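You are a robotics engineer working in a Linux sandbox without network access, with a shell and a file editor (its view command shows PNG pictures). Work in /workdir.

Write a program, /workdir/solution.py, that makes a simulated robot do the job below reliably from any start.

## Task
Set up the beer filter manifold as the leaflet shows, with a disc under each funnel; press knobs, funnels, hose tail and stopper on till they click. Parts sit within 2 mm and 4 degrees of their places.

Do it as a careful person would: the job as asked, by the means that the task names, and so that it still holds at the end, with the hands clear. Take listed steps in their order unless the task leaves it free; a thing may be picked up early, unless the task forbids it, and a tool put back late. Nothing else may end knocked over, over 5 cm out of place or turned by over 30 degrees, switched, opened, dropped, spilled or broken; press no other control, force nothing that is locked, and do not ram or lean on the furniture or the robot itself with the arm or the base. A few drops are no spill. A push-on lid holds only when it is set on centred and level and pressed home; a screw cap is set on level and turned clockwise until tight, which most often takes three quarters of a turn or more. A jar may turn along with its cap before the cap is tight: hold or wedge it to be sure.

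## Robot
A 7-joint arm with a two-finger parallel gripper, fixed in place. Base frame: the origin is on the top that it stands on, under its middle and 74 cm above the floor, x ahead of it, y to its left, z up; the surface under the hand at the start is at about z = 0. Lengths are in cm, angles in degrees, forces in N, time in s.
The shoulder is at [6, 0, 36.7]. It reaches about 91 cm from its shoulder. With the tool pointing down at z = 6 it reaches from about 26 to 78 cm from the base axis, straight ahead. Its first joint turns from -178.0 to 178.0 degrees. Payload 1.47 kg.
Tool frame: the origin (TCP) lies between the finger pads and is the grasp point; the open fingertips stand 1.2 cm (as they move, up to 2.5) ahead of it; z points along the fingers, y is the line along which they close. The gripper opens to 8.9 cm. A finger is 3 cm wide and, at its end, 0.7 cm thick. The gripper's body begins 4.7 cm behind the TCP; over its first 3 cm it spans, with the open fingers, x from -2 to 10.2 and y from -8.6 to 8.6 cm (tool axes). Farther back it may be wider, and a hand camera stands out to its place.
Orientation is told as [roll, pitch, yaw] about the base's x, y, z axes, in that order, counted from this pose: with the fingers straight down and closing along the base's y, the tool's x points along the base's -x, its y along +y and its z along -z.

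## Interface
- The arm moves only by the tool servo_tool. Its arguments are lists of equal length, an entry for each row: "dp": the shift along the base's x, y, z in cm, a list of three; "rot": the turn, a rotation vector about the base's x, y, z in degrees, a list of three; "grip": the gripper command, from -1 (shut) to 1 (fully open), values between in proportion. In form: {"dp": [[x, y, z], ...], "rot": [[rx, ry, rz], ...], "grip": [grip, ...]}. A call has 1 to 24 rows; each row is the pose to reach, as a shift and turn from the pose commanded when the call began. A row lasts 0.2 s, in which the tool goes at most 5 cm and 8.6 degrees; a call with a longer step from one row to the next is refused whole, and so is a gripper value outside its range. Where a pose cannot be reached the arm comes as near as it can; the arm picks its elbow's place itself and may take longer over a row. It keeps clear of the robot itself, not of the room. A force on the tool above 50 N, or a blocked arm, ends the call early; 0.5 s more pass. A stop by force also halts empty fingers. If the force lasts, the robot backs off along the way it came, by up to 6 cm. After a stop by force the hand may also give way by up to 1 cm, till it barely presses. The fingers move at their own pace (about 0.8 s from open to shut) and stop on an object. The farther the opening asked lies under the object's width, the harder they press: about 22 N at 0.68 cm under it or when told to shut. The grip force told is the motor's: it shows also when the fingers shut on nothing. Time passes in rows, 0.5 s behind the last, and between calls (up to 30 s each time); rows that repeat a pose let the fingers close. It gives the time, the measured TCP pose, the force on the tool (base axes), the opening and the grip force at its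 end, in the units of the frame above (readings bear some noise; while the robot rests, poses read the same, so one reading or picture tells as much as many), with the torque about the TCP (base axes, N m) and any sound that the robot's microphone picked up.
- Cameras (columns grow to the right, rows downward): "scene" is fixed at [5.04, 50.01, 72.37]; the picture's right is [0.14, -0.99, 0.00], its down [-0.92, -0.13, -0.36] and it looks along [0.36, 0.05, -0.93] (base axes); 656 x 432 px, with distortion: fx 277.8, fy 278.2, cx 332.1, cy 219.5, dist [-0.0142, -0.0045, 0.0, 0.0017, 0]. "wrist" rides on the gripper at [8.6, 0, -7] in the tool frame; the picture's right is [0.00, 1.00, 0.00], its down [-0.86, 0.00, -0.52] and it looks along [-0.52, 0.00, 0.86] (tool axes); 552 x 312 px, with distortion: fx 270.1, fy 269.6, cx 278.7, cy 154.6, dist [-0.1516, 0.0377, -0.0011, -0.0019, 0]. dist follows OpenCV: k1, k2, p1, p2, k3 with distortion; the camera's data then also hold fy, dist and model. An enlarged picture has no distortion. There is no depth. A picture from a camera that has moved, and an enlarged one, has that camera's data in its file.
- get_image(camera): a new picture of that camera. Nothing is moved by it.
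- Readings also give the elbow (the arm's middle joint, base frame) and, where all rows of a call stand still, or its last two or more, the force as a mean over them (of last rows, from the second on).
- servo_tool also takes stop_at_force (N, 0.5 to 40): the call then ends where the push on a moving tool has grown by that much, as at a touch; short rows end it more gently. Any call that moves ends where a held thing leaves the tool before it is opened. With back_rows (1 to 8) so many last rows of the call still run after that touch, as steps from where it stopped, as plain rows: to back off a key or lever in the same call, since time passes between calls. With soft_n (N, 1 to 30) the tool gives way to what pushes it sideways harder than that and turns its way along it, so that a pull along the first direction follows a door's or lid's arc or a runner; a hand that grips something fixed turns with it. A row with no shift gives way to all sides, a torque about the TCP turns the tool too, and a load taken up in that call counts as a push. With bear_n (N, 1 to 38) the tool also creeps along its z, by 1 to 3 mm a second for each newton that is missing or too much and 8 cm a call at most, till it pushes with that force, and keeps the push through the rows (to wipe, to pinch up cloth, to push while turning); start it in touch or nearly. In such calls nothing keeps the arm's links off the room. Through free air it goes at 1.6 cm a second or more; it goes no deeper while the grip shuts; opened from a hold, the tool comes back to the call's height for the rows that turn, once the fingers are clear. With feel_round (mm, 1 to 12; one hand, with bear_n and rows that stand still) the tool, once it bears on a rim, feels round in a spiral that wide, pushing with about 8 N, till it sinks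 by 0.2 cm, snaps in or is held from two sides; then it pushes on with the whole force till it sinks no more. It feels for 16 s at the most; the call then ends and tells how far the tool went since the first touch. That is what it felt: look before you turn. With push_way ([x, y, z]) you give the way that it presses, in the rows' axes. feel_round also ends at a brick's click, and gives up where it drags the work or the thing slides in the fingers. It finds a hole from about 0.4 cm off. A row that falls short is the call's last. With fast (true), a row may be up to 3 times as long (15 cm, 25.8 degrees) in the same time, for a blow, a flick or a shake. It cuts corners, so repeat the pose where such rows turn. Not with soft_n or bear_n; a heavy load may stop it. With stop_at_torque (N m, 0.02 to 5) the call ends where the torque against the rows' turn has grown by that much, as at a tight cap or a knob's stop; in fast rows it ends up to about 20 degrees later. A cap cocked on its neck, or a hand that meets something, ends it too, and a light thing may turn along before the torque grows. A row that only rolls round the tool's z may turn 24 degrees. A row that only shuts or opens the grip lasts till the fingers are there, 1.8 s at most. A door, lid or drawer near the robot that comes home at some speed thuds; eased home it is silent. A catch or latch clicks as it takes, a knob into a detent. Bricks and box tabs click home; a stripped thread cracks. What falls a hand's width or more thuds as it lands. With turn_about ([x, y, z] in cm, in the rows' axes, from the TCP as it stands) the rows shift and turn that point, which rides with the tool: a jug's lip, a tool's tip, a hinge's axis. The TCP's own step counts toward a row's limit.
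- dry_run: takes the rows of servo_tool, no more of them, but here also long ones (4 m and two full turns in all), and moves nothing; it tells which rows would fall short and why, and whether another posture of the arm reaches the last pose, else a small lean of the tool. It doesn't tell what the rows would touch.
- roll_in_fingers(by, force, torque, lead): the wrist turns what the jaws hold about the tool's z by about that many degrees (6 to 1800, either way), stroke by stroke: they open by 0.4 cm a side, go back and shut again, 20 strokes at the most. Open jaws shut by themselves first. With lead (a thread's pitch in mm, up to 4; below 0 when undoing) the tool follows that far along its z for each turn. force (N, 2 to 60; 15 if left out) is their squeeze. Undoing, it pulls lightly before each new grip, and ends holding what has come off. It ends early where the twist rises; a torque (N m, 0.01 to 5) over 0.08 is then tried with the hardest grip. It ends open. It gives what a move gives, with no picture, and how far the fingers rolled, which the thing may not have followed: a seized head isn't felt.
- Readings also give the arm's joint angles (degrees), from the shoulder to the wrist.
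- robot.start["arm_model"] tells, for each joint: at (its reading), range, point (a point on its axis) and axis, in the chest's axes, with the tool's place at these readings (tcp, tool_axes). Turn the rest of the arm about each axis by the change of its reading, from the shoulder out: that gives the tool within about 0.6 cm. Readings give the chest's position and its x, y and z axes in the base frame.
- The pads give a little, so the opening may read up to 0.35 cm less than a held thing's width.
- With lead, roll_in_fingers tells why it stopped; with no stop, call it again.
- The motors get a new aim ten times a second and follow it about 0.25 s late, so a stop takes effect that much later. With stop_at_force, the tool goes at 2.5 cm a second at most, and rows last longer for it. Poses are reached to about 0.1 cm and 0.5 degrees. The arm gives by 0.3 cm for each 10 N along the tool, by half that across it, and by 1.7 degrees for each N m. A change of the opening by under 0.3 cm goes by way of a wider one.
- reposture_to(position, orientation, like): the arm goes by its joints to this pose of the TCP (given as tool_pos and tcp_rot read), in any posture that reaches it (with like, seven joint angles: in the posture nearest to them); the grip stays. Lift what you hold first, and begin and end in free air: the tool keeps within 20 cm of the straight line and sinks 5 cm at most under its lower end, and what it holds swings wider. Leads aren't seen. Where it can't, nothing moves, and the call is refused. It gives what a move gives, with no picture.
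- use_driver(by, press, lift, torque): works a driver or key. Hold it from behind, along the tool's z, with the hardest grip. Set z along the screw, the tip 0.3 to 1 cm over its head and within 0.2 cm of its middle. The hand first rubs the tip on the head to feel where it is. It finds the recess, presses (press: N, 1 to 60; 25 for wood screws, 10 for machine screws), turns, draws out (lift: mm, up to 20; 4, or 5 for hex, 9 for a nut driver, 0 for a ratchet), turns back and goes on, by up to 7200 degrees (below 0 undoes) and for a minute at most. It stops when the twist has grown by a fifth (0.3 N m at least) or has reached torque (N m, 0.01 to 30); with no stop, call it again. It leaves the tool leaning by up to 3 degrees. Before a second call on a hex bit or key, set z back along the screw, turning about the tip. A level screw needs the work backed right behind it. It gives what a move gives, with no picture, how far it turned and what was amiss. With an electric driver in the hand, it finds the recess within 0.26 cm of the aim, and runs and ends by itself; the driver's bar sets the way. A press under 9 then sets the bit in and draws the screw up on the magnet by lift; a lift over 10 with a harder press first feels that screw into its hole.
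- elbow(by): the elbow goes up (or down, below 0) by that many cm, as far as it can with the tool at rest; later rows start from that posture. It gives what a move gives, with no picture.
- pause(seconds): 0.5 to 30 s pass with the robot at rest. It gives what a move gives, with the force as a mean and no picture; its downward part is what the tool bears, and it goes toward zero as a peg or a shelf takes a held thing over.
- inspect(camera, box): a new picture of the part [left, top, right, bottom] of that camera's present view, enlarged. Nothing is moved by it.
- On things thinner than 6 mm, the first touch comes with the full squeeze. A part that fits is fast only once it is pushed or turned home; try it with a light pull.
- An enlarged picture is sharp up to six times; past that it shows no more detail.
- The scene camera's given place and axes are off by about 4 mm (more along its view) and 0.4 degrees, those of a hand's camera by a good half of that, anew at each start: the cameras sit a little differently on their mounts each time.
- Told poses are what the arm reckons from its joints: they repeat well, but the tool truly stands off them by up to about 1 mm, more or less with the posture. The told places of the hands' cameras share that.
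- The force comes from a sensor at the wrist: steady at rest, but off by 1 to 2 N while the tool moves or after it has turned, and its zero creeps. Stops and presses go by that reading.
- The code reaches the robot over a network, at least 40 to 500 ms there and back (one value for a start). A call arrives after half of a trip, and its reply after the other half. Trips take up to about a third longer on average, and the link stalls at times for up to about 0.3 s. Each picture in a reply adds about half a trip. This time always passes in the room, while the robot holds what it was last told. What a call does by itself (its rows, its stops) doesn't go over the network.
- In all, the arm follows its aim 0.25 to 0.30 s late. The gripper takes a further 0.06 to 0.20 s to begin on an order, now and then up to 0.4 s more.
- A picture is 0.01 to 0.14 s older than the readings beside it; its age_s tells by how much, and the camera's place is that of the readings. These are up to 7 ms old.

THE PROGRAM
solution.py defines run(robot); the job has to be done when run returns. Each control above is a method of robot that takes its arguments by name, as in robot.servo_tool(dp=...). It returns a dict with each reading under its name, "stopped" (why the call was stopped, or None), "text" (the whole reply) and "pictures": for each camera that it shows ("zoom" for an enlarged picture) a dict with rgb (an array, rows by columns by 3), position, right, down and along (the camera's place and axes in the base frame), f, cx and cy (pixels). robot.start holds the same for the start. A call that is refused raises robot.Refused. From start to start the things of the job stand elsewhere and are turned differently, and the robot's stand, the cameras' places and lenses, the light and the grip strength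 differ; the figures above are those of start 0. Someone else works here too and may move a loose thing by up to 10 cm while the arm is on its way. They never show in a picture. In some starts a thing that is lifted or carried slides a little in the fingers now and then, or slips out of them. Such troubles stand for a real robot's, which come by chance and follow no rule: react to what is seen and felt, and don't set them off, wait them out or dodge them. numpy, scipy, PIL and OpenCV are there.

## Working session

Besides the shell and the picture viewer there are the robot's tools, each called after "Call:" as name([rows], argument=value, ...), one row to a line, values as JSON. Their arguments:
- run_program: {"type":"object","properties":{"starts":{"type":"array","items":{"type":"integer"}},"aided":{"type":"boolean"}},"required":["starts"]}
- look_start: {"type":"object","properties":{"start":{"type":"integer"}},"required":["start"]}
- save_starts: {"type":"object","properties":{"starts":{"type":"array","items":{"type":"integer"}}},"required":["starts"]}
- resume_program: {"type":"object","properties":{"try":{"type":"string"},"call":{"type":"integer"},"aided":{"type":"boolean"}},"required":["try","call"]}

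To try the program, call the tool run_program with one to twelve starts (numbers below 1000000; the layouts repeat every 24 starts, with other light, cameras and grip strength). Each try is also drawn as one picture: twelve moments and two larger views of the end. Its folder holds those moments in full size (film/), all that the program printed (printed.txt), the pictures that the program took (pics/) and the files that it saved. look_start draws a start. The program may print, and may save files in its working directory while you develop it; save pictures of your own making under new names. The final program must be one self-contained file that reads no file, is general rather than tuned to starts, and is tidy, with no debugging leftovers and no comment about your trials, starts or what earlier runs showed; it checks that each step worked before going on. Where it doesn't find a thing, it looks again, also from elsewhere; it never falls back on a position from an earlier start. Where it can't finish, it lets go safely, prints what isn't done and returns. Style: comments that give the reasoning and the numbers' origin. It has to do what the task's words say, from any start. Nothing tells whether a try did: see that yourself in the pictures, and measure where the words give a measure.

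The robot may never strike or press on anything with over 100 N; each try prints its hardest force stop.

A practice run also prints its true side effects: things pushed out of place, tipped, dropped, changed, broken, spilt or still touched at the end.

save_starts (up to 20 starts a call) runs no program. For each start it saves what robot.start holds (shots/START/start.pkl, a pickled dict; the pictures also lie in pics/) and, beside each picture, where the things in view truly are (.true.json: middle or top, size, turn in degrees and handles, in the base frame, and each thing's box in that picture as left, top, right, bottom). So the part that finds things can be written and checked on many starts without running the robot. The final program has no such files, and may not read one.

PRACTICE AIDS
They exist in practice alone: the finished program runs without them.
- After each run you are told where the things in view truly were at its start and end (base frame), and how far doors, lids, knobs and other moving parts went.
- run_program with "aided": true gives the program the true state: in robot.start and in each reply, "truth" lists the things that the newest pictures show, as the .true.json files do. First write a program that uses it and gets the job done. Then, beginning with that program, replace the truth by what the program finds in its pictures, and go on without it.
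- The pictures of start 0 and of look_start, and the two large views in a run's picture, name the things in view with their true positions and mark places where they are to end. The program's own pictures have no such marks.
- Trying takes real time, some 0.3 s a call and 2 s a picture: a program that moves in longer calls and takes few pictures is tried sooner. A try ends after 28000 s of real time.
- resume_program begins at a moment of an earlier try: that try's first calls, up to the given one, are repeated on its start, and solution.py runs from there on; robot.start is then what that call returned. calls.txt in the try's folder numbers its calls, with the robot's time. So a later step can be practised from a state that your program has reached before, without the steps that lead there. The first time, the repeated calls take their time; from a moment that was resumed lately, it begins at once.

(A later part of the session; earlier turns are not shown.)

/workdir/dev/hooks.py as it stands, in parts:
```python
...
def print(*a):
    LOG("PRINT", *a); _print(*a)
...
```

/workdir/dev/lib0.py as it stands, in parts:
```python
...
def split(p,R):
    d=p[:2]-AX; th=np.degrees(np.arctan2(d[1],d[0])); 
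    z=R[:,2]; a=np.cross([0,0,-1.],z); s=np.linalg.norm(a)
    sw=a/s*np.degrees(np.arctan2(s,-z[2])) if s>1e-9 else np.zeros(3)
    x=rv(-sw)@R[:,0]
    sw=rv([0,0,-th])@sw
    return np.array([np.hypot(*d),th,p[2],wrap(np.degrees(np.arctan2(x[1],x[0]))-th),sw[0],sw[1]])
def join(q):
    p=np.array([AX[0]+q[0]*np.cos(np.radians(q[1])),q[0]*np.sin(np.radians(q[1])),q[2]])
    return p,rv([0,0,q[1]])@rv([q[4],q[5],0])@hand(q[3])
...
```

Call:
run_program(starts=[114,115,116,117,118,119])

```text
start 114: the program ran to its end; ended at 1526 s after 769 calls; force stops 0; side effects: none; picture: runs/064_start114/film.png
truly, at the start (base frame, cm): filter manifold middle [25.0, 10.1, 4.1], turned -91.0 degrees; filter head middle [36.5, -6.9, 2.7], turned -161.0 degrees; sintered disc middle [27.4, -15.8, 2.1], turned -96.0 degrees; funnel lid middle [39.3, 30.5, 1.4], turned -113.0 degrees; filter head middle [8.0, -37.7, 2.7], turned 104.0 degrees; sintered disc middle [26.6, -23.7, 2.1], turned -96.0 degrees; funnel lid middle [35.5, 44.2, 1.4], turned 70.0 degrees; filter head middle [44.3, -35.8, 2.7], turned 101.0 degrees; sintered disc middle [25.8, -31.7, 2.1], turned -96.0 degrees; funnel lid middle [-2.6, 30.9, 1.4], turned -96.0 degrees; filter funnel middle [11.4, 27.6, 3.4], turned 63.0 degrees; valve knob middle [35.9, 14.8, 1.0], turned 89.0 degrees; filter funnel middle [0.5, 43.9, 3.4], turned 134.0 degrees; valve knob middle [18.9, 55.6, 1.0], turned -94.0 degrees; filter funnel middle [33.2, 61.9, 3.4], turned 136.0 degrees; valve knob middle [42.9, 42.5, 1.0], turned 111.0 degrees
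truly, at the end (base frame, cm): filter manifold middle [25.2, 11.5, 4.1], turned -90.0 degrees; funnel lid middle [25.4, 21.0, 17.6], turned -104.0 degrees; funnel lid middle [25.4, 11.5, 17.6], turned 48.0 degrees; funnel lid middle [25.5, 2.0, 17.6], turned 163.0 degrees; filter funnel middle [25.4, 21.0, 13.5], turned -11.0 degrees; valve knob middle [20.2, 20.9, 5.8], turned 133.0 degrees; filter funnel middle [25.4, 11.5, 13.5], turned 12.0 degrees; valve knob middle [20.3, 1.9, 5.8], turned -70.0 degrees; filter funnel middle [25.5, 2.0, 13.5], turned 42.0 degrees; valve knob middle [20.2, 11.4, 5.8], turned 123.0 degrees; hose tail middle [25.5, -4.0, 7.5], turned -45.0 degrees; end stopper middle [25.3, 27.0, 6.6], turned -109.0 degrees; manifold leaflet middle [55.4, 9.9, 13.3], turned -91.0 degrees
Looking again, as the manifold had to be drawn away from the stopper.

start 115: the program ran to its end; ended at 1169 s after 704 calls; force stops 0; side effects: none; picture: runs/064_start115/film.png
truly, at the start (base frame, cm): filter manifold middle [26.2, 14.5, 4.1], turned -87.0 degrees; filter head middle [18.9, -40.3, 2.7], turned 78.0 degrees; sintered disc middle [33.7, -10.5, 2.1], turned -94.0 degrees; funnel lid middle [61.8, 41.1, 1.4], turned 23.0 degrees; filter head middle [58.9, -14.5, 2.7], turned -78.0 degrees; sintered disc middle [33.2, -18.5, 2.1], turned -94.0 degrees; funnel lid middle [43.4, 32.9, 1.4], turned 34.0 degrees; filter head middle [43.6, -21.2, 2.7], turned -53.0 degrees; sintered disc middle [32.6, -26.5, 2.1], turned -94.0 degrees; funnel lid middle [34.0, 47.6, 1.4], turned 178.0 degrees; filter funnel middle [21.3, 48.1, 3.4], turned 166.0 degrees; valve knob middle [39.0, 15.3, 1.0], turned 158.0 degrees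; filter funnel middle [43.3, 43.0, 3.4], turned 128.0 degrees; valve knob middle [6.9, 35.2, 1.0], turned 78.0 degrees; filter funnel middle [11.8, 51.5, 3.4], turned -147.0 degrees; valve knob middle [25.7, 41.4, 1.0], turned -84.0 degrees
truly, at the end (base frame, cm): filter manifold middle [26.2, 14.5, 4.1], turned -87.0 degrees; funnel lid middle [27.0, 5.0, 17.6], turned 31.0 degrees; funnel lid middle [25.8, 24.1, 17.6], turned 42.0 degrees; filter head middle [25.8, 24.1, 8.3], turned 22.0 degrees; funnel lid middle [26.4, 14.5, 17.6], turned 154.0 degrees; filter funnel middle [26.4, 14.5, 13.5], turned 90.0 degrees; valve knob middle [20.6, 23.7, 5.8], turned -77.0 degrees; filter funnel middle [25.8, 24.1, 13.5], turned 128.0 degrees; filter funnel middle [26.9, 5.0, 13.5], turned 123.0 degrees; valve knob middle [21.2, 14.2, 5.8], turned -31.0 degrees; hose tail middle [27.2, -1.0, 7.5], turned 12.0 degrees; end stopper middle [25.5, 30.0, 6.6], turned -108.0 degrees; fitting holder middle [43.7, -5.7, 1.3], turned -62.0 degrees; disc rest middle [33.2, -18.5, 0.9], turned -94.0 degrees; filter head holder middle [23.0, -21.0, 1.8], turned -90.0 degrees

start 116: the program ran to its end; ended at 1216 s after 754 calls; force stops 0; side effects: none; picture: runs/064_start116/film.png
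truly, at the start (base frame, cm): filter manifold middle [29.9, 13.9, 4.1], turned -86.0 degrees; filter head middle [24.2, -11.7, 3.7], turned -93.0 degrees; sintered disc middle [34.4, -15.6, 2.1], turned -90.0 degrees; funnel lid middle [26.6, 65.5, 1.4], turned -31.0 degrees; filter head middle [23.8, -19.7, 3.7], turned -93.0 degrees; sintered disc middle [34.3, -23.6, 2.1], turned -90.0 degrees; funnel lid middle [42.2, 45.6, 1.4], turned -109.0 degrees; filter head middle [13.9, -29.8, 2.7], turned -178.0 degrees; sintered disc middle [34.3, -31.6, 2.1], turned -90.0 degrees; funnel lid middle [28.7, 41.8, 1.4], turned 88.0 degrees; filter funnel middle [17.8, 34.4, 3.4], turned -1.0 degrees; valve knob middle [52.9, 35.7, 1.0], turned -19.0 degrees; filter funnel middle [43.3, 28.8, 3.4], turned -35.0 degrees; valve knob middle [50.2, 44.6, 1.0], turned 103.0 degrees; filter funnel middle [6.6, 55.4, 3.4], turned -17.0 degrees; valve knob middle [36.3, 38.7, 1.0], turned -118.0 degrees
truly, at the end (base frame, cm): filter manifold middle [29.8, 13.9, 4.1], turned -87.0 degrees; funnel lid middle [30.5, 4.4, 17.6], turned -94.0 degrees; funnel lid middle [29.4, 23.4, 17.6], turned -121.0 degrees; funnel lid middle [30.0, 13.9, 17.6], turned 49.0 degrees; filter funnel middle [30.0, 14.0, 13.5], turned -58.0 degrees; filter funnel middle [29.4, 23.4, 13.5], turned -34.0 degrees; valve knob middle [25.3, 4.1, 5.8], turned 117.0 degrees; filter funnel middle [30.5, 4.4, 13.5], turned -103.0 degrees; valve knob middle [24.2, 23.1, 5.8], turned -10.0 degrees; hose tail middle [30.9, -1.6, 7.5], turned -22.0 degrees; end stopper middle [29.0, 29.4, 6.6], turned 166.0 degrees; manifold leaflet middle [61.0, 10.4, 13.3], turned -92.0 degrees; filter head holder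 middle [23.8, -19.7, 1.8], turned -93.0 degrees; fitting holder middle [44.0, -17.0, 1.3], turned -90.0 degrees
Looking again, as the valve knob is not home.
Looking again, as the hose tail lies otherwise than it seemed.
Looking again, as the lid is not where it was.

start 117: the program ran to its end; ended at 1078 s after 732 calls; force stops 0; side effects: none; picture: runs/064_start117/film.png
truly, at the start (base frame, cm): filter manifold middle [28.1, 13.2, 4.1], turned -80.0 degrees; filter head middle [14.5, -32.8, 2.7], turned -167.0 degrees; sintered disc middle [33.3, -12.6, 2.1], turned -82.0 degrees; funnel lid middle [44.8, 24.3, 1.4], turned -17.0 degrees; filter head middle [43.7, -34.6, 2.7], turned -50.0 degrees; sintered disc middle [34.4, -20.5, 2.1], turned -82.0 degrees; funnel lid middle [24.6, 55.4, 1.4], turned 152.0 degrees; filter head middle [46.1, -4.2, 2.7], turned -179.0 degrees; sintered disc middle [35.6, -28.4, 2.1], turned -82.0 degrees; funnel lid middle [43.0, 60.3, 1.4], turned 162.0 degrees; filter funnel middle [48.0, 46.3, 3.4], turned 77.0 degrees; valve knob middle [46.8, 13.9, 1.0], turned -132.0 degrees; filter funnel middle [20.5, 41.8, 3.4], turned -63.0 degrees; valve knob middle [48.3, 31.1, 1.0], turned -164.0 degrees; filter funnel middle [8.6, 47.3, 3.4], turned -13.0 degrees; valve knob middle [28.8, 47.5, 1.0], turned 62.0 degrees
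truly, at the end (base frame, cm): filter manifold middle [28.0, 13.2, 4.1], turned -80.0 degrees; funnel lid middle [26.5, 22.6, 17.6], turned -3.0 degrees; funnel lid middle [28.2, 13.3, 17.6], turned 113.0 degrees; funnel lid middle [29.8, 3.9, 17.6], turned 120.0 degrees; filter funnel middle [28.2, 13.3, 13.5], turned 60.0 degrees; valve knob middle [21.4, 21.7, 5.8], turned 12.0 degrees; filter funnel middle [26.5, 22.6, 13.5], turned -80.0 degrees; valve knob middle [23.1, 12.3, 5.8], turned 20.0 degrees; filter funnel middle [29.8, 3.9, 13.5], turned -93.0 degrees; valve knob middle [24.8, 3.0, 5.8], turned 78.0 degrees; hose tail middle [30.9, -2.0, 7.5], turned -151.0 degrees; manifold leaflet middle [61.9, 13.0, 13.3], turned -90.0 degrees; filter head holder middle [23.0, -21.0, 1.8], turned -90.0 degrees; fitting holder middle [44.0, -17.0, 1.3], turned -90.0 degrees; disc rest middle [34.4, -20.5, 0.9], turned -82.0 degrees
Looking again, as the valve knob is not home.

start 118: the program ran to its end; ended at 1135 s after 720 calls; force stops 0; side effects: none; picture: runs/064_start118/film.png
truly, at the start (base frame, cm): filter manifold middle [22.4, 21.3, 4.1], turned -103.0 degrees; filter head middle [7.4, -26.2, 2.7], turned 7.0 degrees; sintered disc middle [30.7, -6.7, 2.1], turned -93.0 degrees; funnel lid middle [22.3, 46.9, 1.4], turned 158.0 degrees; filter head middle [10.1, -35.3, 2.7], turned 137.0 degrees; sintered disc middle [30.2, -14.7, 2.1], turned -93.0 degrees; funnel lid middle [35.7, 46.8, 1.4], turned 98.0 degrees; filter head middle [20.5, -22.1, 3.7], turned -92.0 degrees; sintered disc middle [29.8, -22.7, 2.1], turned -93.0 degrees; funnel lid middle [34.0, 72.5, 1.4], turned 35.0 degrees; filter funnel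 middle [29.3, 57.1, 3.4], turned 6.0 degrees; valve knob middle [41.8, 31.2, 1.0], turned 92.0 degrees; filter funnel middle [11.8, 51.2, 3.4], turned 54.0 degrees; valve knob middle [41.2, 17.4, 1.0], turned 10.0 degrees; filter funnel middle [11.7, 65.5, 3.4], turned -103.0 degrees; valve knob middle [51.8, 52.6, 1.0], turned -31.0 degrees
truly, at the end (base frame, cm): filter manifold middle [22.4, 21.3, 4.1], turned -103.0 degrees; funnel lid middle [24.8, 30.5, 17.6], turned 143.0 degrees; funnel lid middle [22.6, 21.2, 17.6], turned 91.0 degrees; funnel lid middle [20.3, 12.0, 17.6], turned -145.0 degrees; filter funnel middle [22.5, 21.2, 13.5], turned 26.0 degrees; valve knob middle [17.5, 22.5, 5.8], turned -91.0 degrees; filter funnel middle [24.8, 30.5, 13.5], turned 26.0 degrees; valve knob middle [19.7, 31.7, 5.8], turned 119.0 degrees; filter funnel middle [20.3, 12.0, 13.5], turned -130.0 degrees; valve knob middle [15.3, 13.2, 5.8], turned 88.0 degrees; hose tail middle [18.9, 6.2, 7.5], turned 122.0 degrees; end stopper middle [26.1, 36.3, 6.6], turned 26.0 degrees; filter head holder middle [20.8, -14.1, 1.8], turned -92.0 degrees

start 119: the program ran to its end; ended at 1257 s after 740 calls; force stops 0; side effects: none; picture: runs/064_start119/film.png
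truly, at the start (base frame, cm): filter manifold middle [26.8, 13.2, 4.1], turned -74.0 degrees; filter head middle [49.1, -33.1, 2.7], turned -47.0 degrees; sintered disc middle [32.2, -12.6, 2.1], turned -90.0 degrees; funnel lid middle [-0.9, 56.6, 1.4], turned 55.0 degrees; filter head middle [25.7, -13.4, 1.7], turned -85.0 degrees; sintered disc middle [32.1, -20.6, 2.1], turned -90.0 degrees; funnel lid middle [27.6, 39.0, 1.4], turned -86.0 degrees; filter head middle [8.6, -28.5, 2.7], turned 132.0 degrees; sintered disc middle [32.1, -28.6, 2.1], turned -90.0 degrees; funnel lid middle [45.5, 31.7, 1.4], turned 8.0 degrees; filter funnel middle [44.2, 15.5, 3.4], turned 161.0 degrees; valve knob middle [45.6, 50.4, 1.0], turned 141.0 degrees; filter funnel middle [2.8, 41.7, 3.4], turned -153.0 degrees; valve knob middle [56.1, 50.7, 1.0], turned -100.0 degrees; filter funnel middle [23.9, 51.4, 3.4], turned 33.0 degrees; valve knob middle [38.4, 49.0, 1.0], turned 58.0 degrees
truly, at the end (base frame, cm): filter manifold middle [26.7, 13.2, 4.1], turned -74.0 degrees; funnel lid middle [29.5, 4.2, 17.6], turned -33.0 degrees; funnel lid middle [24.3, 22.4, 17.6], turned -80.0 degrees; funnel lid middle [26.8, 13.3, 17.6], turned 2.0 degrees; filter funnel middle [24.2, 22.4, 13.5], turned -165.0 degrees; filter funnel middle [26.8, 13.3, 13.5], turned 135.0 degrees; valve knob middle [24.5, 2.7, 5.8], turned 23.0 degrees; filter funnel middle [29.5, 4.2, 13.5], turned -28.0 degrees; valve knob middle [19.2, 21.0, 5.8], turned 79.0 degrees; hose tail middle [31.1, -1.6, 7.5], turned -57.0 degrees; end stopper middle [22.6, 28.2, 6.6], turned -60.0 degrees; filter head holder middle [20.7, -20.0, 1.8], turned -82.0 degrees; manifold leaflet middle [62.0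, 13.1, 13.3], turned -91.0 degrees; fitting holder middle [44.0, -17.0, 1.3], turned -90.0 degrees
Looking again, as the valve knob is not home.
```

```bash
cd /workdir && python dev/brief.py runs/064_start* | cut -c1-190 | head -90; grep -h "manifold \[" runs/064_start*/log.txt | cut -c1-220
```

```text
===== runs/064_start114
   #72 found 17; weak:  
#136 PLAN valve knob [18.82, 55.73, 0.0] t0 -> right valve a-25 w2.4 tip [-0.71, 0.84] gaps 5.07 0.82
#164 PLAN hose tail [37.61, -28.22, 0.0] t0 -> red port a-13 w2.1 tip [-1.2, 1.81] gaps 0.31 0.94
   #194 check hose tail True 0.52 dz 0.1 off 0.06 tilt 0.2 views 1 
   #194 BEARS OUT True stopper [15.64, -2.59, 1.6] 0.8 
   #210 SHOVE True [0.11, 12.0, 0.0] moved [-0.37, 11.3, 0.0] 0.44 
   #210 PRINT Looking again, as the manifold had to be drawn away from the stopper. 
#210 PLAN stopper [15.64, -2.59, 0.0] t0 -> black port a-25 w2.1 tip [0.31, 1.5] gaps 0.51 0.94
   #232 carry False len 54.83 of 38.75 s 0.0 calls 0 dj 93.64 
   #253 FEEL [0.53, 0.03, 1.0] 
   #272 realigned 0.73 d [0.02, 0.65] 0.47 
   #272 SHOVE True [0.35, -11.18, -0.0] moved [0.61, -9.76, 0.0] 0.47 
#549 PLAN funnel [11.36, 27.58, 0.0] t0 -> left socket a0 w5.6 tip [0.0, 4.3] gaps 3.2 4.86
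   #554 below disc True 0.94 dz -0.09 off 0.08 tilt 0.29 views 1 
#699 PLAN lid [-2.72, 30.92, 0.0] t0 -> right socket a6 w1.6 tip [0.06, 1.25] gaps 3.02 3.93
   #720 carry False len 79.37 of 40.44 s 0.0 calls 0 dj 92.45 
   #769 END (1113s)
===== runs/064_start115
   #74 found 17; weak:  
#548 PLAN funnel [11.61, 51.48, 0.0] t0 -> right socket a-6 w5.6 tip [-0.16, 4.31] gaps 15.82 4.09
   #552 below disc True 0.9 dz -0.09 off 0.07 tilt 0.45 views 1 
#643 PLAN lid [61.68, 41.36, 0.0] t0 -> right socket a0 w1.6 tip [0.0, 1.15] gaps 1.28 4.14
   #704 END (909s)
===== runs/064_start116
   #72 found 17; weak:  
#138 PLAN valve knob [50.03, 44.69, 0.0] t0 -> right valve a-6 w2.4 tip [-0.06, 0.4] gaps 3.24 0.84
   #173 PRINT Looking again, as the valve knob is not home. 
   #186 PRESSED ['snap'] 
#195 PLAN hose tail [44.24, 2.08, 1.0] t0 -> red port a0 w2.1 tip [0.0, 1.55] gaps 4.18 0.4
   #203 look 0.85 d [-0.03, -0.05, -1.0] tilt 0.0 low 0.0 along% -0.48 
   #204 PRINT Looking again, as the hose tail lies otherwise than it seemed. 
#614 PLAN lid [28.63, 41.82, 0.0] t0 -> left socket a0 w1.6 tip [0.0, 1.15] gaps 4.12 5.02
   #625 look none 
   #626 PRINT Looking again, as the lid is not where it was. 
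   #636 look_round [28.71, 41.75, 1.4] gone [] new [('lid', [34.2, 49.2, 1.4], 0, np.float64(0.95))] 
#696 PLAN lid [26.48, 65.63, 0.0] t0 -> right socket a0 w1.6 tip [0.0, 1.15] gaps 32.78 4.93
   #754 END (938s)
===== runs/064_start117
   #74 found 17; weak:  
#132 PLAN valve knob [28.83, 47.41, 0.0] t0 -> right valve a-6 w2.4 tip [0.54, 0.39] gaps 3.04 0.75
   #163 PRINT Looking again, as the valve knob is not home. 
   #176 PRESSED ['snap'] 
#676 PLAN lid [43.16, 60.18, 0.0] t0 -> right socket a0 w1.6 tip [0.0, 1.15] gaps 20.99 4.43
   #732 END (851s)
===== runs/064_start118
   #74 found 17; weak:  
#138 PLAN valve knob [51.76, 52.77, 0.0] t0 -> right valve a-25 w2.4 tip [0.61, 0.83] gaps 4.67 0.09
   #169 FEEL [0.45, -0.04, 0.78] 
#173 PLAN hose tail [36.01, 7.63, 0.0] t0 -> red port a-25 w2.1 tip [-0.17, 1.74] gaps 4.79 0.95
#661 PLAN lid [33.71, 72.36, 0.0] t0 -> right socket a13 w1.6 tip [-0.52, 1.42] gaps 25.59 4.14
   #720 END (902s)
===== runs/064_start119
   #72 found 17; weak: head[23.7, -14.9, 0.7]:0.63t67 
#104 PLAN valve knob [45.59, 50.27, 0.0] t0 -> middle valve a-6 w2.4 tip [-0.06, 0.4] gaps 5.17 0.81
   #139 PRINT Looking again, as the valve knob is not home. 
   #152 PRESSED ['snap'] 
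#264 PLAN filter head [23.72, -14.88, 0.71] t67 -> left socket a-40 w4.8 tip [-0.28, 3.36] gaps 0.38 2.88
#686 PLAN lid [-0.78, 56.6, 0.0] t0 -> right socket a0 w1.6 tip [0.0, 1.15] gaps 30.95 4.14
   #740 END (973s)
[ 104  132s #72]   manifold [25.18, 10.09, -0.0] -90.52 rig [0.22, 0.07, -0.08] [0.28, -0.0, -0.0] zeros [0.0, 0.05, -0.11, -0.02, -0.03, 0.0, 0.01] match 0.72
[  90  109s #74]   manifold [26.41, 14.55, -0.0] -86.7 rig [-0.26, -0.28, -0.47] [-0.27, 0.15, 0.39] zeros [-0.0, 0.03, -0.02, 0.01, -0.07, -0.04, 0.06] match 0.74
[  98  108s #72]   manifold [30.05, 13.96, 0.0] -86.38 rig [0.13, -0.16, 0.14] [-0.01, 0.09, 0.16] zeros [-0.01, 0.02, 0.02, -0.03, 0.02, 0.0, 0.03] match 0.72
[  83   99s #74]   manifold [28.31, 13.25, -0.0] -79.64 rig [0.14, -0.0, -0.06] [0.21, 0.11, -0.14] zeros [-0.0, 0.02, -0.03, -0.03, 0.02, 0.01, -0.04] match 0.73
[  87  102s #74]   manifold [22.55, 21.27, 0.0] -103.42 rig [0.05, 0.07, 0.5] [0.15, 0.44, 0.17] zeros [0.0, 0.04, 0.03, -0.02, -0.0, 0.02, -0.02] match 0.77
[ 149  126s #72]   manifold [27.0, 13.26, 0.0] -74.08 rig [-0.26, -0.12, -0.11] [-0.15, 0.03, -0.07] zeros [0.0, 0.05, -0.09, -0.02, -0.03, -0.02, -0.03] match 0.73
```

View /workdir/runs/064_start114/film.png

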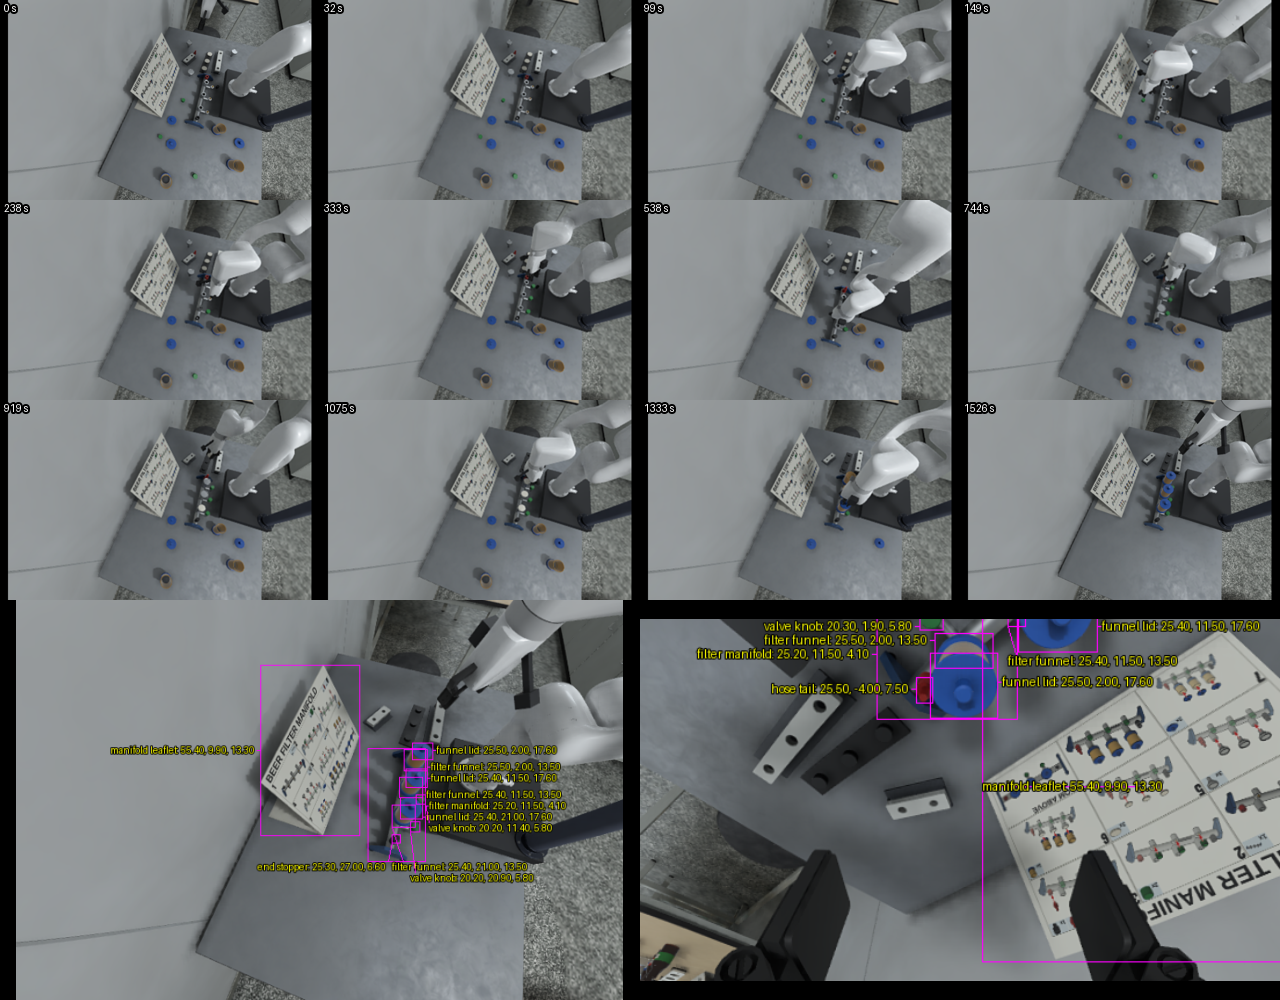

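```bash
cd /workdir && python - <<'E'
import glob,re,collections
T=collections.defaultdict(list)
for r in sorted(glob.glob('runs/05[2-5]_start*')+glob.glob('runs/06[34]_start*')):
    try: L=open(r+'/log.txt').read().splitlines()
    except: continue
    cur=None
    for l in L:
        n=int(re.search(r'#(\d+)',l).group(1)) if re.search(r'#(\d+)',l) else 0
        if 'PLAN' in l:
            m=re.search(r'PLAN (.*?) \[.* (a-?\d+) w\S+ tip \[(.*?), (.*?)\]',l); cur=(m.group(1),m.group(2),m.group(3)[:4],m.group(4)[:3]); feel=''
        elif ' load ' in l: n0=n
        elif 'FEEL' in l: feel='f'
        elif cur and 'insert' in l and cur[0] in('valve knob','hose tail','stopper','funnel'):
            T[cur[:2]].append(('S' if 'snap' in l else '-')+feel+str(n-n0)+('' if 'snap' in l else '(%s,%s)'%cur[2:]))
for k in sorted(T): print(k,len(T[k]),dict(collections.Counter(T[k])))
E
```

```text
('funnel', 'a-6') 5 {'S6': 3, 'S3': 1, 'S5': 1}
('funnel', 'a0') 95 {'S3': 32, 'S6': 53, 'S4': 9, 'S5': 1}
('funnel', 'a55') 1 {'S6': 1}
('funnel', 'a6') 4 {'S4': 1, 'S5': 2, 'S3': 1}
('hose tail', 'a-13') 4 {'S6': 3, 'S4': 1}
('hose tail', 'a-25') 2 {'S5': 1, 'S7': 1}
('hose tail', 'a-40') 2 {'S6': 2}
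('hose tail', 'a-55') 2 {'S4': 1, 'S6': 1}
('hose tail', 'a-6') 2 {'S5': 1, 'S6': 1}
('hose tail', 'a0') 22 {'S3': 7, 'S6': 11, 'Sf8': 3, 'S4': 1}
('hose tail', 'a6') 1 {'S6': 1}
('hose tail', 'a90') 1 {'S5': 1}
('stopper', 'a-25') 2 {'S6': 1, 'Sf5': 1}
('stopper', 'a-40') 2 {'S3': 1, 'S6': 1}
('stopper', 'a-55') 1 {'S6': 1}
('stopper', 'a-6') 2 {'S4': 1, 'Sf8': 1}
('stopper', 'a0') 28 {'S3': 7, 'S6': 12, 'S4': 4, 'Sf8': 3, 'Sf6': 1, '-7(0.0,1.5)': 1}
('stopper', 'a6') 1 {'S5': 1}
('valve knob', 'a-13') 11 {'S6': 3, '-7(-0.0,0.5)': 1, '-5(-0.0,0.5)': 1, 'Sf8': 3, 'Sf5': 1, 'S7': 2}
('valve knob', 'a-25') 5 {'S3': 1, 'S6': 2, 'S4': 1, 'Sf8': 1}
('valve knob', 'a-6') 42 {'-f6(-0.0,0.4)': 1, 'S3': 2, 'S6': 13, 'S7': 5, 'S5': 3, '-4(1.05,0.3)': 1, '-4(-0.0,0.4)': 1, 'S4': 5, 'Sf8': 2, 'Sf5': 1, '-7(1.05,0.3)': 1, '-7(0.54,0.3)': 1, '-7(-0.0,0.4)': 5, '-4(0.54,0.3)': 1}
('valve knob', 'a0') 49 {'S4': 7, 'S6': 15, 'S3': 8, 'Sf8': 5, 'S7': 6, '-4(0.0,0.2)': 1, 'S5': 3, '-7(0.0,0.2)': 1, 'Sf6': 2, 'Sf9': 1}
('valve knob', 'a13') 1 {'S3': 1}
```

```bash
cd /workdir && python - <<'E'
import glob,re,collections,os
for r in sorted(glob.glob('runs/0[3-6]*_start*')):
    try: L=open(r+'/log.txt').read().splitlines()
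    except: continue
    if not L or 'survey' not in L[0]: continue
    cur=None; out=[]
    for i,l in enumerate(L):
        if 'PLAN' in l: cur=re.search(r'PLAN (.*?) \[',l).group(1).split()[-1]
        elif 'slipped out' in l:
            nxt=[x for x in L[i:i+40] if 'look_round' in x and "new [('" in x][:1]
            m=re.search(r"new \[\('(.*?)', \[(.*?)\], (\d+)",nxt[0]) if nxt else None
            pos=re.search(r'one \[(.*?)\]',L[i-1]); 
            out.append('%s@%s->%s'%(cur,','.join('%.0f'%float(x) for x in pos.group(1).split(',')) if pos else '?',(','.join('%.0f'%float(x) for x in m.group(2).split(','))+' t'+m.group(3)) if m else '?'))
    if out: print(r[5:],' | '.join(out))
print(sum(1 for r in glob.glob('runs/0[3-6]*_start*') if os.path.exists(r+'/log.txt') and 'survey' in open(r+'/log.txt').readline()))
E
```

```text
032_start24 knob@?->37,57,2 t0 | tail@?->35,24,2 t0
032_start25 knob@31,20,18->?
032_start26 knob@?->24,30,1 t0
032_start27 knob@?->25,-5,1 t0
033_start32 head@32,-1,14->34,-18,3 t0
036_start34 knob@42,-6,11->49,-5,1 t0 | lid@45,19,12->44,28,1 t0
036_start51 head@24,-58,14->24,-61,2 t68 | funnel@45,-19,15->?
036_start52 funnel@41,42,15->25,48,3 t90
037_start53 head@13,-35,11->10,-31,3 t180 | head@16,-52,10->16,-52,3 t0 | head@16,-51,11->16,-49,2 t68
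037_start56 head@28,-6,10->28,-6,3 t0
037_start57 lid@?->45,30,1 t0
037_start59 funnel@44,41,15->39,46,3 t0
037_start73 lid@41,43,12->34,47,1 t0
042_start40 knob@?->37,43,1 t0
052_start39 stopper@45,7,12->47,2,2 t0
052_start44 lid@?->42,46,1 t0
053_start45 knob@30,47,6->29,48,1 t0 | knob@29,47,7->28,47,1 t0 | head@15,-33,11->15,-33,3 t0
053_start64 lid@45,7,12->45,14,1 t0
055_start104 funnel@30,10,15->35,27,3 t90
055_start107 tail@49,-24,12->53,-22,1 t90 | head@48,-29,14->53,-28,3 t179 | head@48,-33,13->59,-34,3 t179 | head@51,-18,13->34,-14,4 t0
67
```

Call:
run_program(starts=[120,121,122,123,124,125])

```text
start 120: the program ran to its end; ended at 1637 s after 987 calls; force stops 0; side effects: none; picture: runs/065_start120/film.png
truly, at the start (base frame, cm): filter manifold middle [28.4, 20.9, 4.1], turned 90.0 degrees; filter head middle [17.4, 17.7, 2.7], turned 69.0 degrees; sintered disc middle [26.0, -3.2, 2.1], turned -89.0 degrees; funnel lid middle [43.5, 52.7, 1.4], turned 167.0 degrees; filter head middle [36.3, -22.3, 2.7], turned 13.0 degrees; sintered disc middle [26.1, -11.2, 2.1], turned -89.0 degrees; funnel lid middle [1.0, 69.1, 1.4], turned 148.0 degrees; filter head middle [49.6, -14.6, 2.7], turned -108.0 degrees; sintered disc middle [26.2, -19.2, 2.1], turned -89.0 degrees; funnel lid middle [18.9, 50.4, 1.4], turned -82.0 degrees; filter funnel middle [6.9, 45.0, 3.4], turned -99.0 degrees; valve knob middle [44.7, 62.9, 1.0], turned 53.0 degrees; filter funnel middle [10.0, 56.3, 3.4], turned 95.0 degrees; valve knob middle [29.8, 72.3, 1.0], turned -39.0 degrees; filter funnel middle [19.8, 65.2, 3.4], turned 17.0 degrees; valve knob middle [33.0, 65.1, 1.0], turned 159.0 degrees
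truly, at the end (base frame, cm): filter manifold middle [28.4, 20.9, 4.1], turned 90.0 degrees; sintered disc middle [26.0, -3.2, 2.1], turned -89.0 degrees; funnel lid middle [43.5, 52.7, 1.4], turned 167.0 degrees; filter head middle [28.2, 20.9, 8.3], turned 117.0 degrees; sintered disc middle [26.1, -11.2, 2.1], turned -89.0 degrees; funnel lid middle [1.0, 69.1, 1.4], turned 148.0 degrees; filter head middle [28.3, 11.4, 8.3], turned -77.0 degrees; sintered disc middle [26.2, -19.2, 2.1], turned -89.0 degrees; funnel lid middle [18.9, 50.4, 1.4], turned -82.0 degrees; filter funnel middle [6.9, 45.0, 3.4], turned -99.0 degrees; valve knob middle [33.4, 20.9, 5.8], turned 168.0 degrees; filter funnel middle [10.0, 56.3, 3.4], turned 95.0 degrees; valve knob middle [33.4, 30.4, 5.8], turned 73.0 degrees; filter funnel middle [19.8, 65.2, 3.4], turned 17.0 degrees; valve knob middle [33.4, 11.4, 5.8], turned -157.0 degrees; hose tail middle [28.2, 36.4, 7.5], turned -104.0 degrees
Looking again, as it slipped out of the fingers.
Looking again, as it slipped out of the fingers.
Looking again, as there is no way to grasp the filter head.
Looking again, as the filter head is not where it was.
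Looking again, as no filter head showed.
Looking again, as there is no way to grasp the filter head.
Looking again, as no filter head showed.
Looking again, as the filter head is not where it was.
Looking again, as no filter head showed.
Looking again, as no filter head showed.
Looking again, as no filter head showed.
Looking again, as the filter head is not where it was.
Looking again, as there is no way to grasp the filter head.
Looking again, as no filter head showed.
Looking again, as no filter head showed.
Looking again, as the filter head is not where it was.
Stopped, as a filter head could not be put on.
Not done: the disc on the left socket.
Not done: the funnel on the left socket.
Not done: the lid on the left socket.
Not done: the disc on the middle socket.
Not done: the funnel on the middle socket.
Not done: the lid on the middle socket.
Not done: the filter head on the right socket.
Not done: the disc on the right socket.
Not done: the funnel on the right socket.
Not done: the lid on the right socket.

start 121: the program ran to its end; ended at 1173 s after 696 calls; force stops 0; side effects: none; picture: runs/065_start121/film.png
truly, at the start (base frame, cm): filter manifold middle [30.2, 12.2, 4.1], turned -89.0 degrees; filter head middle [45.4, -0.4, 2.7], turned -52.0 degrees; sintered disc middle [30.8, -14.6, 2.1], turned -78.0 degrees; funnel lid middle [9.9, 25.6, 1.4], turned -154.0 degrees; filter head middle [20.1, -29.6, 3.2], turned -97.0 degrees; sintered disc middle [32.4, -22.4, 2.1], turned -78.0 degrees; funnel lid middle [13.0, 60.7, 1.4], turned 158.0 degrees; filter head middle [21.4, -37.4, 2.7], turned -79.0 degrees; sintered disc middle [34.1, -30.3, 2.1], turned -78.0 degrees; funnel lid middle [42.9, 38.8, 1.4],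 turned -84.0 degrees; filter funnel middle [36.8, 49.2, 3.4], turned 139.0 degrees; valve knob middle [22.2, 38.6, 1.0], turned 157.0 degrees; filter funnel middle [24.3, 47.3, 3.4], turned 143.0 degrees; valve knob middle [18.2, 20.4, 1.0], turned -19.0 degrees; filter funnel middle [30.1, 57.8, 3.4], turned 90.0 degrees; valve knob middle [47.0, 19.9, 1.0], turned 111.0 degrees
truly, at the end (base frame, cm): filter manifold middle [30.1, 12.2, 4.1], turned -89.0 degrees; funnel lid middle [30.1, 21.7, 17.6], turned -150.0 degrees; funnel lid middle [30.6, 2.8, 17.6], turned 84.0 degrees; funnel lid middle [30.3, 12.3, 17.6], turned -97.0 degrees; filter funnel middle [30.3, 12.3, 13.5], turned 91.0 degrees; valve knob middle [25.3, 2.6, 5.8], turned -109.0 degrees; filter funnel middle [30.1, 21.7, 13.5], turned 114.0 degrees; valve knob middle [24.8, 21.6, 5.8], turned -67.0 degrees; filter funnel middle [30.5, 2.8, 13.5], turned 23.0 degrees; valve knob middle [25.1, 12.1, 5.8], turned 161.0 degrees; hose tail middle [30.6, -3.2, 7.5], turned -56.0 degrees; end stopper middle [29.9, 27.7, 6.6], turned 151.0 degrees; manifold leaflet middle [61.1, 10.6, 13.3], turned -89.0 degrees; fitting holder middle [44.0, -17.0, 1.3], turned -90.0 degrees; disc rest middle [32.4, -22.4, 0.9], turned -78.0 degrees
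Looking again, as the hose tail lies otherwise than it seemed.

start 122: the program ran to its end; ended at 1073 s after 720 calls; force stops 0; side effects: none; picture: runs/065_start122/film.png
truly, at the start (base frame, cm): filter manifold middle [29.5, 14.8, 4.1], turned -78.0 degrees; filter head middle [44.6, 5.4, 2.7], turned -7.0 degrees; sintered disc middle [32.0, -10.5, 2.1], turned -87.0 degrees; funnel lid middle [6.4, 28.3, 1.4], turned 16.0 degrees; filter head middle [22.7, -19.7, 3.7], turned -93.0 degrees; sintered disc middle [32.4, -18.5, 2.1], turned -87.0 degrees; funnel lid middle [45.0, 31.5, 1.4], turned 116.0 degrees; filter head middle [12.9, -30.0, 2.7], turned 11.0 degrees; sintered disc middle [32.9, -26.5, 2.1], turned -87.0 degrees; funnel lid middle [51.3, 40.7, 1.4], turned -104.0 degrees; filter funnel middle [29.1, 62.9, 3.4], turned 100.0 degrees; valve knob middle [44.5, 44.0, 1.0], turned -23.0 degrees; filter funnel middle [23.8, 51.6, 3.4], turned 115.0 degrees; valve knob middle [3.1, 56.3, 1.0], turned 125.0 degrees; filter funnel middle [10.7, 46.9, 3.4], turned 129.0 degrees; valve knob middle [35.9, 46.2, 1.0], turned 36.0 degrees
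truly, at the end (base frame, cm): filter manifold middle [29.5, 14.8, 4.1], turned -78.0 degrees; funnel lid middle [29.7, 14.9, 17.6], turned -121.0 degrees; funnel lid middle [27.8, 24.2, 17.6], turned 126.0 degrees; funnel lid middle [31.5, 5.6, 17.6], turned -128.0 degrees; filter funnel middle [31.5, 5.5, 13.5], turned 37.0 degrees; valve knob middle [24.6, 13.8, 5.8], turned 8.0 degrees; filter funnel middle [29.6, 14.9, 13.5], turned 103.0 degrees; valve knob middle [26.5, 4.5, 5.8], turned 59.0 degrees; filter funnel middle [27.8, 24.2, 13.5], turned 95.0 degrees; valve knob middle [22.7, 23.1, 5.8], turned 119.0 degrees; hose tail middle [32.8, -0.3, 7.5], turned -147.0 degrees; end stopper middle [26.6, 30.0, 6.6], turned 64.0 degrees; manifold leaflet middle [61.9, 13.0, 13.3], turned -90.0 degrees; disc rest middle [32.4, -18.5, 0.9], turned -87.0 degrees; filter head holder middle [22.7, -19.7, 1.8], turned -93.0 degrees; fitting holder middle [44.0, -17.0, 1.3], turned -90.0 degrees
Looking again, as the valve knob is not home.
Looking again, as the hose tail lies otherwise than it seemed.

start 123: the program ran to its end; ended at 1060 s after 703 calls; force stops 0; side effects: none; picture: runs/065_start123/film.png
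truly, at the start (base frame, cm): filter manifold middle [31.3, -17.0, 4.1], turned -90.0 degrees; filter head middle [23.1, -41.5, 1.9], turned -104.0 degrees; sintered disc middle [33.4, -41.1, 2.1], turned -90.0 degrees; funnel lid middle [39.5, 12.8, 1.4], turned -14.0 degrees; filter head middle [27.2, -69.5, 2.7], turned -145.0 degrees; sintered disc middle [33.4, -49.1, 2.1], turned -90.0 degrees; funnel lid middle [37.7, 26.7, 1.4], turned -104.0 degrees; filter head middle [18.5, -68.3, 2.7], turned -99.0 degrees; sintered disc middle [33.4, -57.1, 2.1], turned -90.0 degrees; funnel lid middle [48.9, 20.5, 1.4], turned 81.0 degrees; filter funnel middle [42.6, -11.1, 3.4], turned 98.0 degrees; valve knob middle [43.4, 5.1, 1.0], turned -13.0 degrees; filter funnel middle [50.0, 30.9, 3.4], turned -92.0 degrees; valve knob middle [20.7, -9.8, 1.0], turned 130.0 degrees; filter funnel middle [26.8, 15.6, 3.4], turned 121.0 degrees; valve knob middle [21.1, -2.5, 1.0], turned 134.0 degrees
truly, at the end (base frame, cm): filter manifold middle [31.3, -17.0, 4.1], turned -90.0 degrees; funnel lid middle [31.5, -7.4, 17.6], turned -52.0 degrees; funnel lid middle [31.5, -26.5, 17.6], turned 176.0 degrees; funnel lid middle [31.5, -17.0, 17.6], turned 20.0 degrees; filter funnel middle [31.5, -7.4, 13.5], turned 59.0 degrees; valve knob middle [26.3, -26.5, 5.8], turned -105.0 degrees; filter funnel middle [31.5, -26.5, 13.5], turned -175.0 degrees; valve knob middle [26.3, -7.5, 5.8], turned -159.0 degrees; filter funnel middle [31.5, -17.0, 13.5], turned 50.0 degrees; valve knob middle [26.3, -17.0, 5.8], turned -163.0 degrees; hose tail middle [31.5, -32.5, 7.5], turned -93.0 degrees; manifold leaflet middle [61.9, -17.0, 13.3], turned -90.0 degrees; disc rest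 middle [33.4, -49.1, 0.9], turned -90.0 degrees; fitting holder middle [44.0, -47.0, 1.3], turned -90.0 degrees; filter head holder middle [16.2, -47.1, 1.8], turned -111.0 degrees

start 124: the program ran to its end; ended at 1336 s after 711 calls; force stops 0; side effects: none; picture: runs/065_start124/film.png
truly, at the start (base frame, cm): filter manifold middle [28.9, 12.0, 4.1], turned -84.0 degrees; filter head middle [27.3, -13.3, 2.0], turned 80.0 degrees; sintered disc middle [33.1, -14.8, 2.1], turned -84.0 degrees; funnel lid middle [25.5, 41.4, 1.4], turned 143.0 degrees; filter head middle [9.9, -25.2, 2.7], turned -88.0 degrees; sintered disc middle [33.9, -22.7, 2.1], turned -84.0 degrees; funnel lid middle [51.1, 42.6, 1.4], turned -26.0 degrees; filter head middle [39.1, -43.3, 2.7], turned 26.0 degrees; sintered disc middle [34.7, -30.7, 2.1], turned -84.0 degrees; funnel lid middle [37.9, 63.5, 1.4], turned 116.0 degrees; filter funnel middle [12.3, 36.6, 3.4], turned -21.0 degrees; valve knob middle [42.7, 31.6, 1.0], turned -17.0 degrees; filter funnel middle [1.1, 36.5, 3.4], turned 94.0 degrees; valve knob middle [34.5, 45.4, 1.0], turned 104.0 degrees; filter funnel middle [11.4, 58.4, 3.4], turned 75.0 degrees; valve knob middle [41.3, 20.0, 1.0], turned 72.0 degrees
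truly, at the end (base frame, cm): filter manifold middle [28.8, 12.0, 4.1], turned -84.0 degrees; funnel lid middle [28.1, 21.6, 17.6], turned 131.0 degrees; funnel lid middle [29.1, 12.1, 17.6], turned -50.0 degrees; funnel lid middle [30.0, 2.6, 17.6], turned 57.0 degrees; filter funnel middle [28.1, 21.6, 13.5], turned -52.0 degrees; valve knob middle [23.8, 11.5, 5.8], turned 43.0 degrees; filter funnel middle [29.0, 12.1, 13.5], turned 18.0 degrees; valve knob middle [24.8, 2.1, 5.8], turned 78.0 degrees; filter funnel middle [29.9, 2.6, 13.5], turned -4.0 degrees; valve knob middle [22.9, 21.0, 5.8], turned -164.0 degrees; hose tail middle [30.5, -3.4, 7.5], turned -81.0 degrees; fitting holder middle [44.0, -17.0, 1.3], turned -90.0 degrees; filter head holder middle [21.5, -20.6, 1.8], turned -92.0 degrees; manifold leaflet middle [61.3, 14.0, 13.3], turned -92.0 degrees; disc rest middle [33.9, -22.7, 0.9], turned -84.0 degrees

start 125: the program ran to its end; ended at 1303 s after 761 calls; force stops 0; side effects: none; picture: runs/065_start125/film.png
truly, at the start (base frame, cm): filter manifold middle [32.7, 2.7, 4.1], turned -87.0 degrees; filter head middle [55.0, -28.6, 2.7], turned -159.0 degrees; sintered disc middle [33.7, -23.0, 2.1], turned -90.0 degrees; funnel lid middle [13.7, 39.3, 1.4], turned 99.0 degrees; filter head middle [13.3, -34.8, 2.7], turned -142.0 degrees; sintered disc middle [33.7, -31.0, 2.1], turned -90.0 degrees; funnel lid middle [46.2, 18.4, 1.4], turned 139.0 degrees; filter head middle [16.0, -51.6, 2.7], turned 83.0 degrees; sintered disc middle [33.7, -39.0, 2.1], turned -90.0 degrees; funnel lid middle [42.0, 29.1, 1.4], turned -108.0 degrees; filter funnel middle [29.2, 39.6, 3.4], turned -126.0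 degrees; valve knob middle [35.2, 53.8, 1.0], turned 87.0 degrees; filter funnel middle [10.4, 28.9, 3.4], turned -135.0 degrees; valve knob middle [34.2, 31.4, 1.0], turned 171.0 degrees; filter funnel middle [50.7, 45.3, 3.4], turned 29.0 degrees; valve knob middle [40.1, 44.1, 1.0], turned 14.0 degrees
truly, at the end (base frame, cm): filter manifold middle [32.6, 2.7, 4.1], turned -87.0 degrees; funnel lid middle [33.3, -6.8, 17.6], turned 4.0 degrees; funnel lid middle [32.3, 12.2, 17.6], turned 88.0 degrees; funnel lid middle [32.8, 2.7, 17.6], turned -134.0 degrees; filter funnel middle [32.8, 2.7, 13.5], turned 178.0 degrees; valve knob middle [28.0, -7.0, 5.8], turned 37.0 degrees; filter funnel middle [32.3, 12.2, 13.5], turned -100.0 degrees; valve knob middle [27.1, 11.9, 5.8], turned -155.0 degrees; filter funnel middle [33.3, -6.8, 13.5], turned -23.0 degrees; valve knob middle [27.6, 2.4, 5.8], turned -39.0 degrees; hose tail middle [33.5, -12.8, 7.5], turned -67.0 degrees; end stopper middle [32.0, 18.2, 6.6], turned 86.0 degrees; manifold leaflet middle [61.9, 1.1, 13.3], turned -90.0 degrees; fitting holder middle [44.0, -27.0, 1.3], turned -90.0 degrees; disc rest middle [33.7, -31.0, 0.9], turned -90.0 degrees
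Looking again, as the valve knob is not where it was.
Looking again, as the valve knob is not home.
```

```bash
cd /workdir && grep -E "PRINT|SHOVE|look_round|survey|found|STOPPED|PLAN filter|BEARS|heard|carry" runs/065_start120/log.txt | sed 's/found .*\(head\[.*\)/found ... \1/' | awk -F'#' '{split($2,a,"]"); if (a[1]>=240) print}' | cut -c1-200 | head -48
```

```text
[ 263  383s #261]   carry True len 23.16 of 22.41 s 7.9 calls 3 dj 5.0
[ 274  395s #272] PLAN filter head [17.48, 17.72, 0.0] t0 -> left socket a-6 w4.8 tip [0.48, 3.42] gaps 1.73 2.2
[ 291  423s #288]     STOPPED stopped in row 11: the held thing left the tool; the commanded pose is now the measured one [28.78, 11.81, 16.88] [0.1, 0.2, -0.1] 0.0
[ 291  423s #288] PRINT Looking again, as it slipped out of the fingers.
[ 353  443s #305] look_round [28.2, 11.37, 5.6] gone [] new []
[ 405  488s #315] look_round [28.76, 11.78, 16.84] gone [] new [('filter head', [26.3, -0.5, 1.7], 96, np.float64(0.43))]
[ 405  488s #315] PLAN filter head [49.63, -14.65, 0.0] t0 -> left socket a0 w4.8 tip [0.0, 3.48] gaps 4.71 2.48
[ 437  552s #335]   carry True len 44.3 of 33.71 s 9.1 calls 3 dj 15.2
[ 447  563s #343] PLAN filter head [36.23, -22.35, 0.0] t0 -> middle socket a0 w4.8 tip [0.0, 3.48] gaps 4.65 2.74
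[ 469  600s #365]   carry True len 45.69 of 43.93 s 9.8 calls 3 dj 14.2
[ 572  659s #384]   BEARS OUT False filter head [26.26, -0.5, 1.74] 0.43
[ 572  659s #384] PRINT Looking again, as there is no way to grasp the filter head.
[ 620  674s #394] look_round [26.26, -0.5, 1.74] gone [] new [('filter head', [27.4, -17.4, 2.6], 0, np.float64(0.53))]
[ 620  674s #394] PLAN filter head [27.35, -17.4, 0.0] t0 -> right socket a0 w4.8 tip [0.0, 3.48] gaps 0.94 2.4
[ 641  719s #406] PRINT Looking again, as the filter head is not where it was.
[ 641  719s #406] survey
[ 825  760s #453]   found nnel[10.0, 56.3, 0.0]:0.94 nnel[19.9, 65.2, 0.0]:0.93 nnel[6.9, 45.0, 0.0]:0.91 lid[18.9, 50.4, 0.0]:0.96 lid[43.5, 52.7, 0.0]:0.95 lid[1.0, 69.1, 0.0]:0.94 disc[26.0, -11.2,
[ 825  760s #453] PRINT Looking again, as no filter head showed.
[ 825  760s #453] survey
[ 942  828s #499]   found ... head[-17.3, 84.7, 0.7]:0.46t66
[1039  882s #516]   BEARS OUT False filter head [-16.59, 87.06, 1.74] 0.46
[1039  882s #516] PRINT Looking again, as there is no way to grasp the filter head.
[1039  882s #516] survey
[1158  922s #563]   found nnel[19.8, 65.1, 0.0]:0.94 nnel[10.0, 56.2, 0.0]:0.94 nnel[6.9, 45.0, 0.0]:0.92 lid[18.9, 50.4, 0.0]:0.96 lid[43.5, 52.7, 0.0]:0.95 lid[1.0, 69.1, 0.0]:0.94 disc[26.1, -11.2,
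[1279 1005s #611] PRINT Looking again, as no filter head showed.
[1282 1005s #611] PLAN filter head [40.29, 22.63, 2.46] t90 -> right socket a70 w4.8 tip [1.32, 4.15] gaps 0.82 0.91
[1304 1053s #626] PRINT Looking again, as the filter head is not where it was.
[1304 1053s #626] survey
[1404 1093s #673]   found nnel[19.8, 65.1, 0.0]:0.93 nnel[6.9, 45.1, 0.0]:0.89 nnel[10.0, 56.2, 0.0]:0.86 lid[18.8, 50.4, 0.0]:0.96 lid[43.4, 52.7, 0.0]:0.95 lid[1.0, 69.2, 0.0]:0.95 disc[26.0, -11.2,
[1404 1093s #673] PRINT Looking again, as no filter head showed.
[1443 1150s #692] look_round [28.17, 30.36, 5.6] gone [] new []
[1443 1150s #692] PRINT Looking again, as no filter head showed.
[1443 1150s #692] survey
[1549 1210s #739]   found nnel[10.0, 56.3, 0.0]:0.93 nnel[19.8, 65.2, 0.0]:0.93 nnel[6.9, 45.1, 0.0]:0.91 lid[43.5, 52.8, 0.0]:0.95 lid[18.9, 50.4, 0.0]:0.95 lid[0.9, 69.2, 0.0]:0.94 disc[26.1, -19.2,
[1639 1292s #787] PRINT Looking again, as no filter head showed.
[1643 1292s #787] PLAN filter head [29.01, -1.51, 1.89] t82 -> right socket a-25 w4.8 tip [-0.46, 3.63] gaps 0.01 2.71
[1659 1336s #799] PRINT Looking again, as the filter head is not where it was.
[1659 1336s #799] survey
[1766 1375s #846]   found ... head[30.4, 7.0, 2.6]:0.49t91
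[1812 1420s #857]   BEARS OUT False filter head [30.44, 4.37, 2.48] 0.49
[1812 1420s #857] PRINT Looking again, as there is no way to grasp the filter head.
[1812 1420s #857] survey
[1924 1462s #905]   found nnel[19.8, 65.2, 0.0]:0.94 nnel[6.9, 45.1, 0.0]:0.90 nnel[10.0, 56.3, 0.0]:0.85 lid[18.8, 50.4, 0.0]:0.96 lid[43.5, 52.8, 0.0]:0.95 lid[1.0, 69.1, 0.0]:0.94 disc[26.2, -19.2,
[1924 1462s #905] PRINT Looking again, as no filter head showed.
[1967 1522s #924] look_round [28.2, 30.35, 5.6] gone [] new []
[1967 1522s #924] PRINT Looking again, as no filter head showed.
[1967 1522s #924] survey
[2125 1581s #971]   found ... head[23.4, 65.9, 0.6]:0.46t60
```

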